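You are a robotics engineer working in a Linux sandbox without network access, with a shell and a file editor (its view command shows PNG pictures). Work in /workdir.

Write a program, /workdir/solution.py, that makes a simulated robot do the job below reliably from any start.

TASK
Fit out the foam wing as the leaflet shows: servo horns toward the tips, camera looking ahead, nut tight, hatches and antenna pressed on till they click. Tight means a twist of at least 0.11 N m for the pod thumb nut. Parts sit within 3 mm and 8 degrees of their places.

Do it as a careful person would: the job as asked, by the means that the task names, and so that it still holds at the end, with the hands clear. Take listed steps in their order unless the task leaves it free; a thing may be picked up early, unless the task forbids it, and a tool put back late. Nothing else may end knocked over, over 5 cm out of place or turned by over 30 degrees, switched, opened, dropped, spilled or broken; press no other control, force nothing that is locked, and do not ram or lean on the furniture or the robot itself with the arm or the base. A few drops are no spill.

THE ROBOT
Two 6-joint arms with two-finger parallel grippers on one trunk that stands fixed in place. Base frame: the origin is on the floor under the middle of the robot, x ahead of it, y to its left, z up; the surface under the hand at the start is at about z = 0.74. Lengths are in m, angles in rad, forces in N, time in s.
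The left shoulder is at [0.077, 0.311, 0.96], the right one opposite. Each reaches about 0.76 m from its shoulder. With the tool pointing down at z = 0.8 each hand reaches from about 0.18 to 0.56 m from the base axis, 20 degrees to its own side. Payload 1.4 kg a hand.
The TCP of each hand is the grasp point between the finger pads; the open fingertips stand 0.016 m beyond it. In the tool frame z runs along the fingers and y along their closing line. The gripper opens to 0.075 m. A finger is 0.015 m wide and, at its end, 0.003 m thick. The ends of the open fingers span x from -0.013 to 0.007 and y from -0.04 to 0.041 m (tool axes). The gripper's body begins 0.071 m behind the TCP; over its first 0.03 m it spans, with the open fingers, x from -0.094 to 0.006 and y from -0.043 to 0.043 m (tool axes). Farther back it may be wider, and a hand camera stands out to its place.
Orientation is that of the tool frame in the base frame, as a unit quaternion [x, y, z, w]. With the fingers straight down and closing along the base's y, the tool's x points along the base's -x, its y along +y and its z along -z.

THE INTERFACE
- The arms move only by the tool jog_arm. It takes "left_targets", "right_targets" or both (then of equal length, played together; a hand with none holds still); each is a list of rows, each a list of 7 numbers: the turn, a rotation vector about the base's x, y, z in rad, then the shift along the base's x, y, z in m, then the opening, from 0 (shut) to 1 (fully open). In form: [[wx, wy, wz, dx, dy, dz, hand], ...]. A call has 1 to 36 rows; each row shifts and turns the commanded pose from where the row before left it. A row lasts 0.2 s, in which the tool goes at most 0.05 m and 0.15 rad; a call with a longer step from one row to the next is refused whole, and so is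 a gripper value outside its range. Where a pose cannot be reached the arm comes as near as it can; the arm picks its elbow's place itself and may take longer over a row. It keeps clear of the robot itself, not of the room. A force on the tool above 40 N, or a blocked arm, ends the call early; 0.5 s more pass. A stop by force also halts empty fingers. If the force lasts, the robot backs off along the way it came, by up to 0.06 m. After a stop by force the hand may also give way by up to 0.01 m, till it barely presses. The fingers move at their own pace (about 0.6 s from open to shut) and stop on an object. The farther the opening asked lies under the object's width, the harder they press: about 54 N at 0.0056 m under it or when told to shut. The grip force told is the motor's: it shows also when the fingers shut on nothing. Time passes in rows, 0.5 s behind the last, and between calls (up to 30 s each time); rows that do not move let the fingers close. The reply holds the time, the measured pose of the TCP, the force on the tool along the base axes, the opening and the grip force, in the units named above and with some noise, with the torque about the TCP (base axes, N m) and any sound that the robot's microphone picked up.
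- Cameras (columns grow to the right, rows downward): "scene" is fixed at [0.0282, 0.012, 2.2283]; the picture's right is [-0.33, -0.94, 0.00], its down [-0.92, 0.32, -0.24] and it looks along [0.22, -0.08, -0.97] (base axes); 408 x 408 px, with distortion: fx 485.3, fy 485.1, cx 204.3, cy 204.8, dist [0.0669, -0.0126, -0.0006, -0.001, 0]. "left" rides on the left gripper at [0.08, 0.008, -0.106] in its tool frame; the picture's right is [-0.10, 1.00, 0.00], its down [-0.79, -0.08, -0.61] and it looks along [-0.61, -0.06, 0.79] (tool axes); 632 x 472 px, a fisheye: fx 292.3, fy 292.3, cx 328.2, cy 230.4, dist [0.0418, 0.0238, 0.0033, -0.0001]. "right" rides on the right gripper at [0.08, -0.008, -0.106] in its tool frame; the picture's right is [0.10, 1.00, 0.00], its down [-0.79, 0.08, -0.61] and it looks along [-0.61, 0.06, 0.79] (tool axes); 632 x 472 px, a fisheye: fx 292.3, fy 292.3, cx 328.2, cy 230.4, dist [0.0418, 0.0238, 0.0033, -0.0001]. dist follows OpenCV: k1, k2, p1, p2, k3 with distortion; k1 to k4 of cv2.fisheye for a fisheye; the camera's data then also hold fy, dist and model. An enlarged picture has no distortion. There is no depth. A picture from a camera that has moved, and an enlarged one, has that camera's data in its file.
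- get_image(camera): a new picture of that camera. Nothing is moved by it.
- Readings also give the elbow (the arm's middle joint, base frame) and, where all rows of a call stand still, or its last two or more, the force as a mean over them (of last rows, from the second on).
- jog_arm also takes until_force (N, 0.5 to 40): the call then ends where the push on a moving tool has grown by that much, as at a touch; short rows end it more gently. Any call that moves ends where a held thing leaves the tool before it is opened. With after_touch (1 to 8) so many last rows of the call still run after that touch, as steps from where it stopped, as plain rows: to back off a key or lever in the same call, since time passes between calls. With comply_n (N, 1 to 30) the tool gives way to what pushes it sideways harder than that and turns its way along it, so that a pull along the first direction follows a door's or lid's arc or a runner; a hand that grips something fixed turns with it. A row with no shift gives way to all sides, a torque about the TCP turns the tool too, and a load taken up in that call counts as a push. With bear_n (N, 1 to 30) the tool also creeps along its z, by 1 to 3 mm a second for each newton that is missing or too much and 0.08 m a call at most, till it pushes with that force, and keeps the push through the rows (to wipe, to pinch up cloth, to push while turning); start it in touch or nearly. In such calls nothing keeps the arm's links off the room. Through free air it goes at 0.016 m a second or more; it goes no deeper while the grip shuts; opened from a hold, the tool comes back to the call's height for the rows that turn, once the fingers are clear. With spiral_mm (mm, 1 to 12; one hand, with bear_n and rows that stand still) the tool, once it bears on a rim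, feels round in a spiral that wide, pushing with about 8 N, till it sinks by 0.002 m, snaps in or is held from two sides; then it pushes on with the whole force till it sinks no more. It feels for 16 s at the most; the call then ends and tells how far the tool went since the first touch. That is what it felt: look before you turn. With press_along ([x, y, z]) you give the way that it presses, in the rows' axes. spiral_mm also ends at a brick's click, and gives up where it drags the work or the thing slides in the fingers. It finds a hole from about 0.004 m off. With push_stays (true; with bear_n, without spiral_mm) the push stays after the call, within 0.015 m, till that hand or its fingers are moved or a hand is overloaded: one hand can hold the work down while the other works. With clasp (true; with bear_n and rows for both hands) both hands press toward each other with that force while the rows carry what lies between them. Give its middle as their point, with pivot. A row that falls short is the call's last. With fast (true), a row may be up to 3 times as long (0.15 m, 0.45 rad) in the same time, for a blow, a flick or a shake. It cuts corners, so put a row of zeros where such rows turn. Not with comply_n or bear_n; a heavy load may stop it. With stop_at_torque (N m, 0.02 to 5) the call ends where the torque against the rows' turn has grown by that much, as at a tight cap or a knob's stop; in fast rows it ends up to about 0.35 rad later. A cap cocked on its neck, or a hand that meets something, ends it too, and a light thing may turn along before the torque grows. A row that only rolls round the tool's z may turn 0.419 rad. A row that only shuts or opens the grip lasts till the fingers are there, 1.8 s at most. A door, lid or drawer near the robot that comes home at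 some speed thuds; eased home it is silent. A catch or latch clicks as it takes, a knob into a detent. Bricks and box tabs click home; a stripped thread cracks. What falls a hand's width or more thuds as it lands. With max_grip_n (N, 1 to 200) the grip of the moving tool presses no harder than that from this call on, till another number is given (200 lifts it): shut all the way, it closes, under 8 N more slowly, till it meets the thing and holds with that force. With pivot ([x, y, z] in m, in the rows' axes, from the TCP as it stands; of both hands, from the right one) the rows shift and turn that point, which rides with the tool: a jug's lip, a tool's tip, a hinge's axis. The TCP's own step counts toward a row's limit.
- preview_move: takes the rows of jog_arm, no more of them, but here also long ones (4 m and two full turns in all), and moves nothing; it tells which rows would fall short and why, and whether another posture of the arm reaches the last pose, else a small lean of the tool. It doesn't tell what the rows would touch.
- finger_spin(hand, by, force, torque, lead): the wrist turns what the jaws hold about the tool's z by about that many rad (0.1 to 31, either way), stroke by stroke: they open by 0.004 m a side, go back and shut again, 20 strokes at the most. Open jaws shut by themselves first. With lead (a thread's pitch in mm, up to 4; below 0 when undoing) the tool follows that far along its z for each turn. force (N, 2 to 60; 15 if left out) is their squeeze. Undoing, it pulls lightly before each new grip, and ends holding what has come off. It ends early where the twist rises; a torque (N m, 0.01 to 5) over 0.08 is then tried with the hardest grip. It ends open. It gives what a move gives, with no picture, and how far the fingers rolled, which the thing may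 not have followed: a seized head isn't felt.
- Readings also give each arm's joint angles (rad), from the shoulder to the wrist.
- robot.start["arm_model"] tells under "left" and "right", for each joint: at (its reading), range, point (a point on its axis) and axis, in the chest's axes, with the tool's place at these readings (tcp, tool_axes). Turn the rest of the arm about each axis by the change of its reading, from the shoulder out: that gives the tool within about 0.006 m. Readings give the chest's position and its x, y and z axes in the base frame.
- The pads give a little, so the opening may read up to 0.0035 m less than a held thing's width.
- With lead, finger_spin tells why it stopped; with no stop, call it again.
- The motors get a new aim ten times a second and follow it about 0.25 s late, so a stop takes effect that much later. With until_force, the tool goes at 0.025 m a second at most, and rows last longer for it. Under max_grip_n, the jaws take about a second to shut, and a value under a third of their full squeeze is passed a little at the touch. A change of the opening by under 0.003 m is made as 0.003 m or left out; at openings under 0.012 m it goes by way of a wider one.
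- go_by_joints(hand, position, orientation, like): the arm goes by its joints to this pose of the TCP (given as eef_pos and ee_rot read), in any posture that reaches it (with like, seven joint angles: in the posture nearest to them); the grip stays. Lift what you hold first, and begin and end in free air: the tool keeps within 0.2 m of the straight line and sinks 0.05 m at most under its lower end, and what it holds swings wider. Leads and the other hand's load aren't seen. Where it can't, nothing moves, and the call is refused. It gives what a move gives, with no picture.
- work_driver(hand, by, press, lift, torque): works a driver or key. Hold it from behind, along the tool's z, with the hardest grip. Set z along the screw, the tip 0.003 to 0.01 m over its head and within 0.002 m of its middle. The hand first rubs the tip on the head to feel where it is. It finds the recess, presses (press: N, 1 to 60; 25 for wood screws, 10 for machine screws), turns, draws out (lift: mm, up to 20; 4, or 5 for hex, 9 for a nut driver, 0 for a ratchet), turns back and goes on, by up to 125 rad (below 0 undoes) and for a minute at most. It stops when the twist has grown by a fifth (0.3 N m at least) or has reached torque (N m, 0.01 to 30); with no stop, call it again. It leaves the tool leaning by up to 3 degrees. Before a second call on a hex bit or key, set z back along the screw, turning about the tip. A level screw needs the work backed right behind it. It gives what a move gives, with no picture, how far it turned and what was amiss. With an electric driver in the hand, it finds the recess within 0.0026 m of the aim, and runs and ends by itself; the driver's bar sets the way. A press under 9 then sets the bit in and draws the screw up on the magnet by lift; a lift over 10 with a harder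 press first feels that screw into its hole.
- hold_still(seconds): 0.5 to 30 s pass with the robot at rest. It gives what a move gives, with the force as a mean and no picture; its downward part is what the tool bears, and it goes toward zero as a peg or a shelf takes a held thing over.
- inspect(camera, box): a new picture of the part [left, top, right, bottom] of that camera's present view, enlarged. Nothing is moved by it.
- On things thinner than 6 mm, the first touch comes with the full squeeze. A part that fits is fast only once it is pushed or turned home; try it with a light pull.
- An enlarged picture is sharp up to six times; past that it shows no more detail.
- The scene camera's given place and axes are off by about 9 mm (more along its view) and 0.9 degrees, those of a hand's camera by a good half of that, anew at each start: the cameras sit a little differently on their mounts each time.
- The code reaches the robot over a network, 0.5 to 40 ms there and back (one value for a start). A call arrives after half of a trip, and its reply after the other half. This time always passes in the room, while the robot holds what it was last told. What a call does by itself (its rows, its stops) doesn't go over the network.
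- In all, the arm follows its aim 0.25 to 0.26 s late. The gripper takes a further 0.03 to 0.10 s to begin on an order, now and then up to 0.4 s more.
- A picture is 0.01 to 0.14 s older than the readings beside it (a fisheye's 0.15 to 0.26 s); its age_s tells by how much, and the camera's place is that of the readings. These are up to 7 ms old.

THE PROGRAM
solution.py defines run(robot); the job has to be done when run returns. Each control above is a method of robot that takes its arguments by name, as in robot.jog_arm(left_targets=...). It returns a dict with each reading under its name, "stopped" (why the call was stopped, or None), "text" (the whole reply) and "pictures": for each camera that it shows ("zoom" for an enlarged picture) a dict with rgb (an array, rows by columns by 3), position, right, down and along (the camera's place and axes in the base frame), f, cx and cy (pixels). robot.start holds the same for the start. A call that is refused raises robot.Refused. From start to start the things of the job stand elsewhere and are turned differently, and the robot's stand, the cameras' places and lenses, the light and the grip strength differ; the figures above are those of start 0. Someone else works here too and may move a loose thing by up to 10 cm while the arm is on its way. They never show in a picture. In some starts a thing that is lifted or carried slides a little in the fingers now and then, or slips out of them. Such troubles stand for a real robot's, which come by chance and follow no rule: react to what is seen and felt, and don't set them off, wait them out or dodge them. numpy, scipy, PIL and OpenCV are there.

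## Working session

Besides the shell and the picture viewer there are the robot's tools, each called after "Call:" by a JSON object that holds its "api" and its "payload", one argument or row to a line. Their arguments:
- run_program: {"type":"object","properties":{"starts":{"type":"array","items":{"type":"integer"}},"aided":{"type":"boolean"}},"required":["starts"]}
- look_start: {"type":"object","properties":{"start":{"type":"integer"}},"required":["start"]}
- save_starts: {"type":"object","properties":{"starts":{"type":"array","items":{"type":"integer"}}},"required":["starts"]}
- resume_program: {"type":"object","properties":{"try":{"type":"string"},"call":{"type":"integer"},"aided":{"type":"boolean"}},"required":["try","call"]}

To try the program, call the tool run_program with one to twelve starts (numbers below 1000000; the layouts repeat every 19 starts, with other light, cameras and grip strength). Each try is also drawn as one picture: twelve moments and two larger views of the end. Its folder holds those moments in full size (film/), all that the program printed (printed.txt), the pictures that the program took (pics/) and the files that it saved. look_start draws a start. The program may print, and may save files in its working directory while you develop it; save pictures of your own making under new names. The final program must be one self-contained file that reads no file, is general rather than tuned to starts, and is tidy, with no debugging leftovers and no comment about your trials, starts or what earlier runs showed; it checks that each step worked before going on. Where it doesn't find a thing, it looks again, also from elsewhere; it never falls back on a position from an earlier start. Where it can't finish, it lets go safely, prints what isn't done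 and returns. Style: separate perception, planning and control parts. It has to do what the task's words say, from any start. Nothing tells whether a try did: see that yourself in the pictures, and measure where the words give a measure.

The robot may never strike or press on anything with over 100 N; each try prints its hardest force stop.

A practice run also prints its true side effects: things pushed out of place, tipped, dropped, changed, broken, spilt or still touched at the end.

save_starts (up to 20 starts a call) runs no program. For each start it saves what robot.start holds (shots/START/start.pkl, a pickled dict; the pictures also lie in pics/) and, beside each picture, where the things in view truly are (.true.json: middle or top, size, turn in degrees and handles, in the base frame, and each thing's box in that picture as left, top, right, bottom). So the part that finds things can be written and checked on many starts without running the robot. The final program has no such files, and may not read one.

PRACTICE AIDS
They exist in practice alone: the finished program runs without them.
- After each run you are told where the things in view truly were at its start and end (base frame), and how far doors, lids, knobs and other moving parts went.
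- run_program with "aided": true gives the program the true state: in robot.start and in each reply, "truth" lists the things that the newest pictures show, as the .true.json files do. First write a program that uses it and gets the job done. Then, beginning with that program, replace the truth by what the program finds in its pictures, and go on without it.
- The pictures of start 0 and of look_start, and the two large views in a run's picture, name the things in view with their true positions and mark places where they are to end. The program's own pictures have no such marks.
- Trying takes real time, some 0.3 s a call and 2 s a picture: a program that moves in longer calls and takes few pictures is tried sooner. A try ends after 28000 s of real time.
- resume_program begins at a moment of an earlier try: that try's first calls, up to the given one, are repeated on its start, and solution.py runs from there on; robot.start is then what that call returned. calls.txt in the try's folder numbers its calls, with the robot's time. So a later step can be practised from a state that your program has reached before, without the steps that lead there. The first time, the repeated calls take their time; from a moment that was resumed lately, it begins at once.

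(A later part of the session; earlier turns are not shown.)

View /workdir/v/a.png

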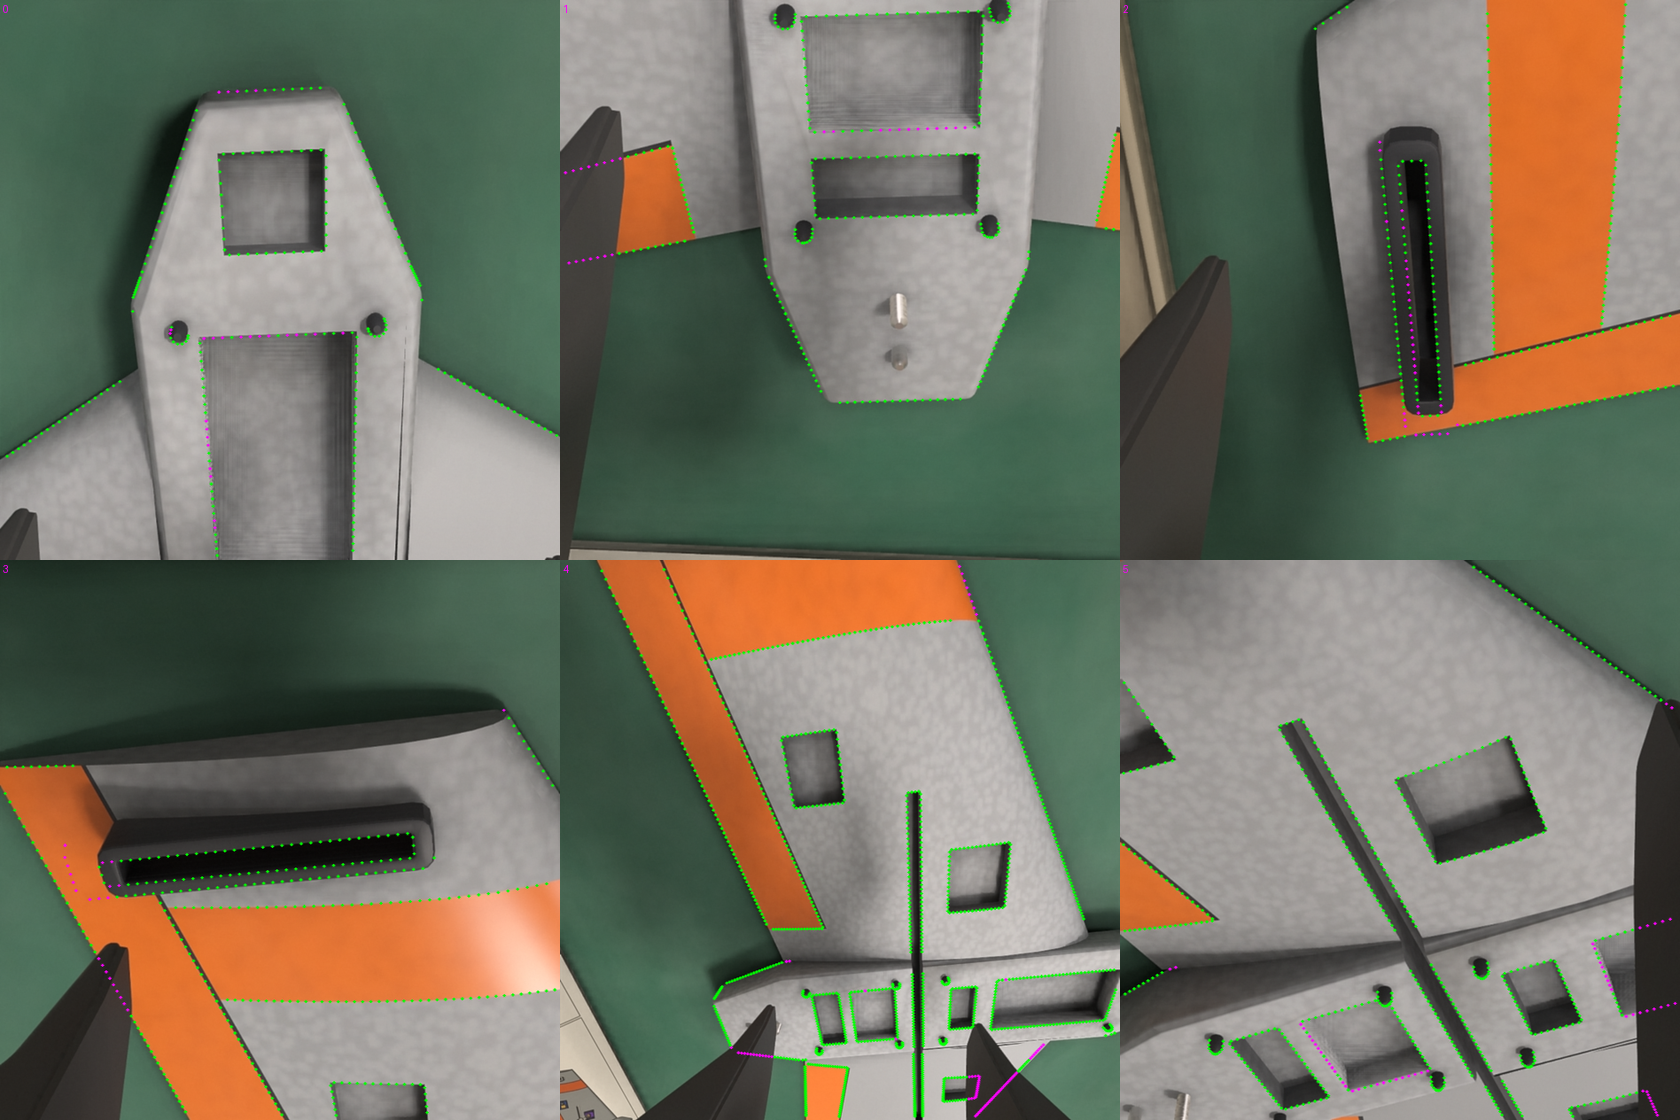

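```bash
cd /workdir; ls; cat env.sh; wc -l src/* lib/*.py
```

```text
__pycache__
build.py
env.sh
lib
mont.py
pics
runs
shots
solution.py
src
start0
t1.py
t2.py
v
wing_sfm.pkl
wing_sfm2.pkl
wing_sfm3.pkl
wing_sfm4.pkl
wingcal.pkl
export OMP_NUM_THREADS=1 OPENBLAS_NUM_THREADS=1 MALLOC_TRIM_THRESHOLD_=1000000000 MALLOC_MMAP_THRESHOLD_=1000000000 PYTHONPATH=/workdir/lib:/workdir
cd /workdir
   97 src/a_base.py
  131 src/b_shapes.py
  177 src/d_fit.py
   80 lib/cal.py
  403 lib/core.py
   53 lib/dev.py
   82 lib/sfm.py
   47 lib/wingcal.py
 1070 total
```

```bash
cd /workdir; cat src/a_base.py src/b_shapes.py src/d_fit.py
```

```text
"""Fits out the foam flying wing in the order of its leaflet.

Lengths are in mm and angles in rad; a pose is a 4 x 4 matrix.  The file has four parts:
geometry and the catalogue of shapes, perception, planning, and control.
"""
import itertools
from dataclasses import dataclass, field

import cv2
import numpy as np
from scipy.spatial.transform import Rotation

cv2.setNumThreads(1)

# ======================================================================================
# Geometry
# ======================================================================================

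X, Y, Z = np.eye(3)
DEG = np.pi / 180


def pose(position=(0, 0, 0), rotation=None):
    result = np.eye(4)
    result[:3, 3] = position
    if rotation is not None:
        result[:3, :3] = rotation
    return result


def shift(x, y, z):
    return pose((x, y, z))


def turn(axis, angle=1.0):
    """The pose that turns about an axis through the origin."""
    return pose(rotation=cv2.Rodrigues(np.asarray(axis, float) * angle)[0])


def inv(frame):
    return pose(-frame[:3, :3].T @ frame[:3, 3], frame[:3, :3].T)


def apply(frame, points):
    return np.asarray(points, float) @ frame[:3, :3].T + frame[:3, 3]


def unit(vectors):
    return vectors / np.maximum(np.linalg.norm(vectors, axis=-1, keepdims=True), 1e-12)


def dot(a, b):
    return np.einsum("...i,...i->...", a, b)


def rotvec(frame):
    return Rotation.from_matrix(frame[:3, :3]).as_rotvec()


def as_step(frame):
    """A pose as six numbers: shift, then rotation vector."""
    return np.r_[frame[:3, 3], rotvec(frame)]


def from_step(step):
    return pose(step[:3], turn(step[3:])[:3, :3])


def heading(frame):
    return np.arctan2(frame[1, 0] - frame[0, 1], frame[0, 0] + frame[1, 1])


def wrap(angle, period=2 * np.pi):
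    return (angle + period / 2) % period - period / 2


def gap(a, b):
    """Distance and angle between two poses."""
    step = as_step(inv(a) @ b)
    return np.linalg.norm(step[:3]), np.linalg.norm(step[3:])


def skew(v):
    return np.array([[0, -v[2], v[1]], [v[2], 0, -v[0]], [-v[1], v[0], 0]])


def adjoint(frame):
    """Carries a small step from a frame's own axes into those of its parent."""
    rotation = frame[:3, :3]
    return np.block([[rotation, skew(frame[:3, 3]) @ rotation], [np.zeros((3, 3)), rotation]])


def spread(shift_mm, turn_deg):
    """Covariance of a small step from its standard deviations."""
    return np.diag(np.r_[np.broadcast_to(shift_mm, 3), np.broadcast_to(turn_deg, 3) * DEG] ** 2)


class Solid:
    """A convex body lofted through rings of corners and grown by a rounding radius."""

    def __init__(self, rings, colour, radius=0.0, creases=True, outline=True):
        self.rings = np.array(rings, float)
        self.colour, self.radius, self.creases, self.outline = colour, radius, creases, outline
        self.corners = self.rings.reshape(-1, 3)
        count, sides = self.rings.shape[:2]
        index = np.arange(count * sides).reshape(count, sides)
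        faces = [[index[i, j], index[i, (j + 1) % sides], index[i + 1, (j + 1) % sides], index[i + 1, j]]
                 for i in range(count - 1) for j in range(sides)] + [list(index[0][::-1]), list(index[-1])]
        normals, offsets, owners = [], [], {}
        for number, face in enumerate(faces):
            corners = self.corners[face]
            normal = unit(np.cross(corners, np.roll(corners, -1, 0)).sum(0))
            normal *= np.sign(normal @ (corners.mean(0) - self.corners.mean(0)))
            normals.append(normal)
            offsets.append((self.corners @ normal).max() + radius)
            for a, b in zip(face, face[1:] + face[:1]):
                owners.setdefault((min(a, b), max(a, b)), []).append(number)
        self.normals, self.offsets = np.array(normals), np.array(offsets)
        self.edges = np.array([ends + tuple(pair) for ends, pair in owners.items()])

    def moved(self, frame):
        return Solid(apply(frame, self.rings), self.colour, self.radius, self.creases, self.outline)


def rectangle(x0, x1, y0, y1, z):
    return [(x0, y0, z), (x1, y0, z), (x1, y1, z), (x0, y1, z)]


def box(x0, x1, y0, y1, z0, z1, colour, radius=0.0, **options):
    r = radius
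    return Solid([rectangle(x0 + r, x1 - r, y0 + r, y1 - r, z) for z in (z0 + r, z1 - r)], colour, r, **options)


def block(length, width, z0, z1, colour, radius=0.0, **options):
    return box(-length / 2, length / 2, -width / 2, width / 2, z0, z1, colour, radius, **options)


def circle(x, y, z, radius, sides=20):
    angles = np.arange(sides) * 2 * np.pi / sides
    return np.c_[x + radius * np.cos(angles), y + radius * np.sin(angles), np.full(sides, z)]


def lathe(profile, colour, x=0.0, y=0.0, sides=20, **options):
    """A body of revolution about an upright axis; the profile lists (radius, height)."""
    return Solid([circle(x, y, z, radius, sides) for radius, z in profile], colour, **options)


def mirrored(points):
    return np.array(points, float)[::-1] * (1, -1, 1)


@dataclass
class Marking:
    """A line on a surface.  Seen from the side `facing`, the colour lies to its left."""
    points: np.ndarray
    colour: str
    closed: bool = True
    facing: tuple = (0, 0, 1)
    slack: float = 0.1


class Shape:
    """Solids and markings in one frame, with points spread along all their edges."""

    def __init__(self, solids, markings=(), spacing=1.5):
        self.solids, self.markings = list(solids), list(markings)
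        rows = []
        for number, solid in enumerate(self.solids):
            for a, b, one, two in solid.edges if solid.outline else ():
                n1, n2 = solid.normals[one], solid.normals[two]
                rows.append((solid.corners[a], solid.corners[b], n1, n2, solid.radius, number,
                             solid.creases and n1 @ n2 < 0.85, solid.colour, 0.1 + 0.05 * solid.radius))
        for marking in self.markings:
            points = np.asarray(marking.points, float)
            ends = zip(points, np.roll(points, -1, 0)) if marking.closed else zip(points, points[1:])
            rows += [(a, b, marking.facing, marking.facing, 0, -1, False, marking.colour, marking.slack)
                     for a, b in ends]
        columns = [np.array(column) for column in zip(*rows)] if rows else [np.zeros((0, 3))] * 9
        self.start, self.end, self.normal1, self.normal2, self.radius, self.owner, self.sharp, \
            self.colour, self.slack = columns
        lengths = np.linalg.norm(self.end - self.start, axis=1)
        counts = np.maximum(1, np.round(lengths / spacing)).astype(int)
        self.edge = np.repeat(np.arange(len(counts)), counts)
        self.share = (np.arange(counts.sum()) - np.repeat(np.cumsum(counts) - counts, counts) + 0.5) / counts[self.edge]
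        self.length = (lengths / counts)[self.edge]
        self.corners = np.vstack([solid.corners + solid.radius * way for solid in self.solids
                                  for way in (np.r_[np.eye(3), -np.eye(3)] if solid.radius else [np.zeros(3)])])
        self.low, self.high = self.corners.min(0), self.corners.max(0)
        self.middle, self.extent = (self.low + self.high) / 2, np.linalg.norm(self.high - self.low) / 2
        self.normals = np.vstack([solid.normals for solid in self.solids])
        self.offsets = np.concatenate([solid.offsets for solid in self.solids])
        self.first_plane = np.cumsum([0] + [len(solid.offsets) for solid in self.solids[:-1]])

    def contour(self, eye, edge=None, share=None):
        """The edge points as seen from `eye`: place, tangent, outward normal, whether they show
        and whether they are creases rather than outline."""
        edge, share = (self.edge, self.share) if edge is None else (edge, share)
        along = (self.end - self.start)[edge]
        points = self.start[edge] + share[:, None] * along
        along, ray = unit(along), unit(points - eye)
        n1, n2 = self.normal1[edge], self.normal2[edge]
        marking = self.owner[edge] < 0
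        normal = unit(np.cross(along, ray))
        outward = np.where(marking[:, None], np.cross(along, n1), n1 + n2)
        normal *= np.where(dot(normal, outward) < 0, -1, 1)[:, None]
        face1, face2 = -dot(n1, ray), -dot(n2, ray)
        outline = (face1 > 0) != (face2 > 0)
        crease = self.sharp[edge] & (np.minimum(face1, face2) > 0.15)
        points += self.radius[edge][:, None] * np.where(crease[:, None], unit(n1 + n2), normal)
        shows = np.where(marking, face1 > 0.2, outline | crease) & (np.abs(dot(along, ray)) < 0.97)
        return points, along, normal, shows, crease

    def hides(self, eye, points, margin=0.0, short=0.4):
        """For each point and each solid, whether the solid lies between the eye and the point."""
        ray = points - eye
        distance = np.linalg.norm(ray, axis=1, keepdims=True)
        slope = (ray / distance) @ self.normals.T
        reach = (self.offsets + margin - self.normals @ eye) / np.where(np.abs(slope) < 1e-9, 1e-9, slope)
        enters = np.maximum.reduceat(np.where(slope < 0, reach, 0), self.first_plane, axis=1)
        leaves = np.minimum.reduceat(np.where(slope >= 0, reach, np.inf), self.first_plane, axis=1)
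        return enters < np.minimum(leaves, distance - short)

    def clearance(self, points):
        """Roughly the distance of each point from the shape; negative inside."""
        heights = points @ self.normals.T - self.offsets
        return np.maximum.reduceat(heights, self.first_plane, axis=1).min(1)


# ======================================================================================
# Perception: pictures, colours and the fit of a shape to the edges in a picture
# ======================================================================================

# Hue in degrees, its tolerance, and the usual saturation, in the measure of colour_features.
HUES = {"blue": (-116, 22, 0.75), "yellow": (82, 14, 1.0), "gold": (79, 16, 0.85), "green": (168, 24, 0.55),
        "red": (33, 14, 1.0), "crimson": (12, 14, 0.95), "purple": (-55, 25, 0.75), "teal": (-148, 20, 0.8),
        "orange": (62, 12, 1.0), "tan": (63, 25, 0.28)}


def colour_features(rgb):
    """Log brightness, saturation and hue of balanced colours."""
    logs = np.log(np.maximum(rgb, 0) + np.float32(10))
    a = (logs[..., 0] - logs[..., 1]) * np.float32(0.7071)
    b = (logs[..., 0] + logs[..., 1] - 2 * logs[..., 2]) * np.float32(0.4082)
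    return logs.mean(-1), np.hypot(a, b), np.degrees(np.arctan2(b, a))


def colour_lean(features, colour):
    """How much a colour leans toward the named one; a step of 1 is a clear difference."""
    brightness, saturation, hue = features
    if colour in HUES:
        centre, tolerance, usual = HUES[colour]
        match = np.exp(-0.5 * (wrap(hue - centre, 360) / (1.5 * tolerance)) ** 2)
        return 4 * np.minimum(saturation / usual, 1.3) * match
    if colour == "black":
        return -4 * brightness - 5 * saturation
    if colour == "hollow":
        return -7 * brightness
    if colour == "foam":
        return 2 * brightness - 6 * saturation
    return 4 * brightness - 8 * saturation


class Picture:
    """A picture with its lens.  Points are given in the camera's frame."""

    def __init__(self, data, balance=(1, 1, 1)):
        self.rgb = np.asarray(data["rgb"], np.float32) * np.asarray(balance, np.float32)
        self.focal = np.array([data["f"], data.get("fy", data["f"])], float)
        self.centre = np.array([data["cx"], data["cy"]], float) - 0.5
        self.bend = np.r_[1, data["dist"]] if data.get("model") == "fisheye" else None
        self.size = np.array(self.rgb.shape[1::-1])
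        self.blurred = {}

    def project(self, points):
        if self.bend is None:
            return points[..., :2] / np.maximum(points[..., 2:], 1e-3) * self.focal + self.centre
        off_axis = np.maximum(np.hypot(points[..., 0], points[..., 1]), 1e-9)
        angle = np.arctan2(off_axis, points[..., 2])
        scale = angle * np.polynomial.polynomial.polyval(angle ** 2, self.bend) / off_axis
        return points[..., :2] * scale[..., None] * self.focal + self.centre

    def rays(self, pixels):
        flat = (np.asarray(pixels, float) - self.centre) / self.focal
        if self.bend is None:
            return unit(np.concatenate([flat, np.ones_like(flat[..., :1])], -1))
        radius = np.maximum(np.linalg.norm(flat, axis=-1, keepdims=True), 1e-9)
        angle = radius
        for _ in range(8):
            angle = radius / np.polynomial.polynomial.polyval(angle ** 2, self.bend)
        return np.concatenate([flat / radius * np.sin(angle), np.cos(angle)], -1)

    def holds(self, points, border=3):
        pixels = self.project(points)
        inside = np.all((pixels > border) & (pixels < self.size - 1 - border), -1)
        return inside & (points[..., 2] > 0.42 * np.linalg.norm(points, axis=-1))

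    def pixel_size(self, points):
        """Millimetres that one pixel covers at these points."""
        distance = np.linalg.norm(points, axis=-1)
        return (distance if self.bend is not None else points[..., 2] * (points[..., 2] / distance) ** 0.5) / self.focal[0]

    def sample(self, points, blur=0.7):
        blur = round(blur, 1)
        if blur not in self.blurred:
            self.blurred[blur] = cv2.GaussianBlur(self.rgb, (0, 0), blur)
        pixels = self.project(points).astype(np.float32).reshape(len(points), -1, 2)
        colours = cv2.remap(self.blurred[blur], pixels, None, cv2.INTER_LINEAR, borderMode=cv2.BORDER_REPLICATE)
        return colours.reshape(points.shape)


@dataclass
class Edges:
    """Edge points of a shape, each with the image edges that it may be."""
    index: np.ndarray       # which of the shape's edge points
    points: np.ndarray      # in the shape's frame
    planes: np.ndarray      # per candidate, the normal of the plane through the camera and the image edge
    merit: np.ndarray       # per candidate, from 0 to 1
    sigma: np.ndarray
    weight: np.ndarray
    crease: np.ndarray


def find_edges(pictures, shape, frame, reach, blockers=(), choices=3):
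    """Searches across the shape's visible edges, each in the sharpest picture that shows it.
    `frame` is the shape's pose in the camera's frame; blockers are (shape, pose, margin)."""
    eye = inv(frame)[:3, 3]
    local, along, normal, shows, crease = shape.contour(eye)
    points = apply(frame, local)
    sizes = np.array([np.where(picture.holds(points), picture.pixel_size(points), np.inf) for picture in pictures])
    index = np.flatnonzero(shows & np.isfinite(sizes.min(0)))
    probe = local[index] + 0.15 * normal[index] * (shape.owner[shape.edge[index]] >= 0)[:, None]
    hidden = shape.hides(eye, probe)
    hidden &= np.arange(len(shape.solids)) != shape.owner[shape.edge[index]][:, None]
    index = index[~hidden.any(1)]
    for other, other_frame, margin in blockers:
        back = inv(other_frame)
        index = index[~other.hides(back[:3, 3], apply(back, points[index]), margin, 0.5 + 2 * margin).any(1)]
    found = []
    for number, picture in enumerate(pictures):
        mine = index[sizes.argmin(0)[index] == number]
        if not len(mine):
            continue
        pixel = sizes[number, mine]
        stride = np.maximum(pixel * 0.8, reach / 12)
        half = int(np.clip(np.ceil(reach / stride.min()), 3, 12)) + 3
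        tangent, across = along[mine] @ frame[:3, :3].T, normal[mine] @ frame[:3, :3].T
        line = points[mine, None] + (np.arange(-half, half + 1) * stride[:, None])[..., None] * across[:, None]
        width = (0.33 * shape.length[mine])[:, None, None] * tangent[:, None]
        blur = max(0.7, 0.6 * float(np.median(stride / pixel)))
        profile = sum(picture.sample(line + side * width, blur) for side in (-1, 0, 1)) / 3
        slope = np.linalg.norm(profile[:, 2:] - profile[:, :-2], axis=-1)[:, 1:-1]
        features, lean = colour_features(profile), np.zeros(profile.shape[:2])
        colours = shape.colour[shape.edge[mine]]
        for colour in set(colours):
            lean[colours == colour] = colour_lean([f[colours == colour] for f in features], colour)
        fall = lean[:, 1:-5] - lean[:, 5:-1]
        before, strength, after = slope[:, :-2], slope[:, 1:-1], slope[:, 2:]
        merit = strength / (strength + 25) * ((strength >= before) & (strength > after) & (strength > 5))
        merit *= np.where(crease[mine, None], 0.6, np.clip(fall, 0.02, 1))
        best = np.argsort(-merit, 1)[:, :choices]
        peak = 0.5 * (before - after) / np.minimum(before - 2 * strength + after, -1e-6)
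        offset = (best + np.clip(np.take_along_axis(peak, best, 1), -0.5, 0.5) - (half - 3)) * stride[:, None]
        planes = unit(np.cross(tangent[:, None], points[mine, None] + offset[..., None] * across[:, None]))
        planes *= np.sign(dot(planes, across[:, None]))[..., None]
        edge = shape.edge[mine]
        slack = shape.slack[edge] + crease[mine] * (0.1 + 0.4 * shape.radius[edge])
        found.append((mine, local[mine], planes, np.take_along_axis(merit, best, 1),
                      np.hypot(slack, 0.5 * stride), np.minimum(shape.length[mine] / 3, 1), crease[mine]))
    return Edges(*(np.concatenate(column) for column in zip(*found))) if found else None


@dataclass
class Fit:
    frame: np.ndarray
    information: np.ndarray     # inverse covariance of a small step in the shape's own axes, from the edges alone
    support: float = 0.0        # share of the visible outline that lies on a fitting image edge
    seen: float = 0.0           # length of the visible outline
    edges: Edges = None


def fit_shape(pictures, shape, guess, covariance, reaches, blockers=(), prior=None):
    """Moves the shape from `guess` onto the image edges.  `covariance` tells how far it may lie from
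    the prior pose (the guess, if none is given), in the shape's own axes."""
    frame, prior, stiffness = guess, guess if prior is None else prior, np.linalg.inv(covariance)
    fit = Fit(guess, np.zeros((6, 6)))
    for reach in reaches:
        edges = find_edges(pictures, shape, frame, reach, blockers)
        if edges is None:
            return Fit(frame, np.zeros((6, 6)))
        for scale in reach * np.array([0.6, 0.45, 0.3, 0.2, 0.15, 0.1]):
            planes = edges.planes @ frame[:3, :3]
            miss = dot(edges.planes, apply(frame, edges.points)[:, None])
            width = np.hypot(scale, 1.5 * edges.sigma)[:, None]
            likely = edges.merit * np.exp(-0.5 * (miss / width) ** 2)
            likely /= likely.sum(1, keepdims=True) + 0.12
            weight = (likely * (edges.weight / (edges.sigma ** 2 + 0.1 * scale ** 2))[:, None]).ravel()
            rows = np.concatenate([planes, np.cross(edges.points[:, None], planes)], -1).reshape(-1, 6)
            information = 0.3 * (rows.T * weight) @ rows
            pull = 0.3 * (rows.T * weight) @ miss.ravel() + stiffness @ as_step(inv(prior) @ frame)
            frame = frame @ from_step(-np.linalg.solve(information + stiffness, pull))
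        length = shape.length[edges.index] * ~edges.crease
        fit = Fit(frame, information, likely.sum(1) @ length / max(length.sum(), 1e-6), length.sum(), edges)
    return fit
```

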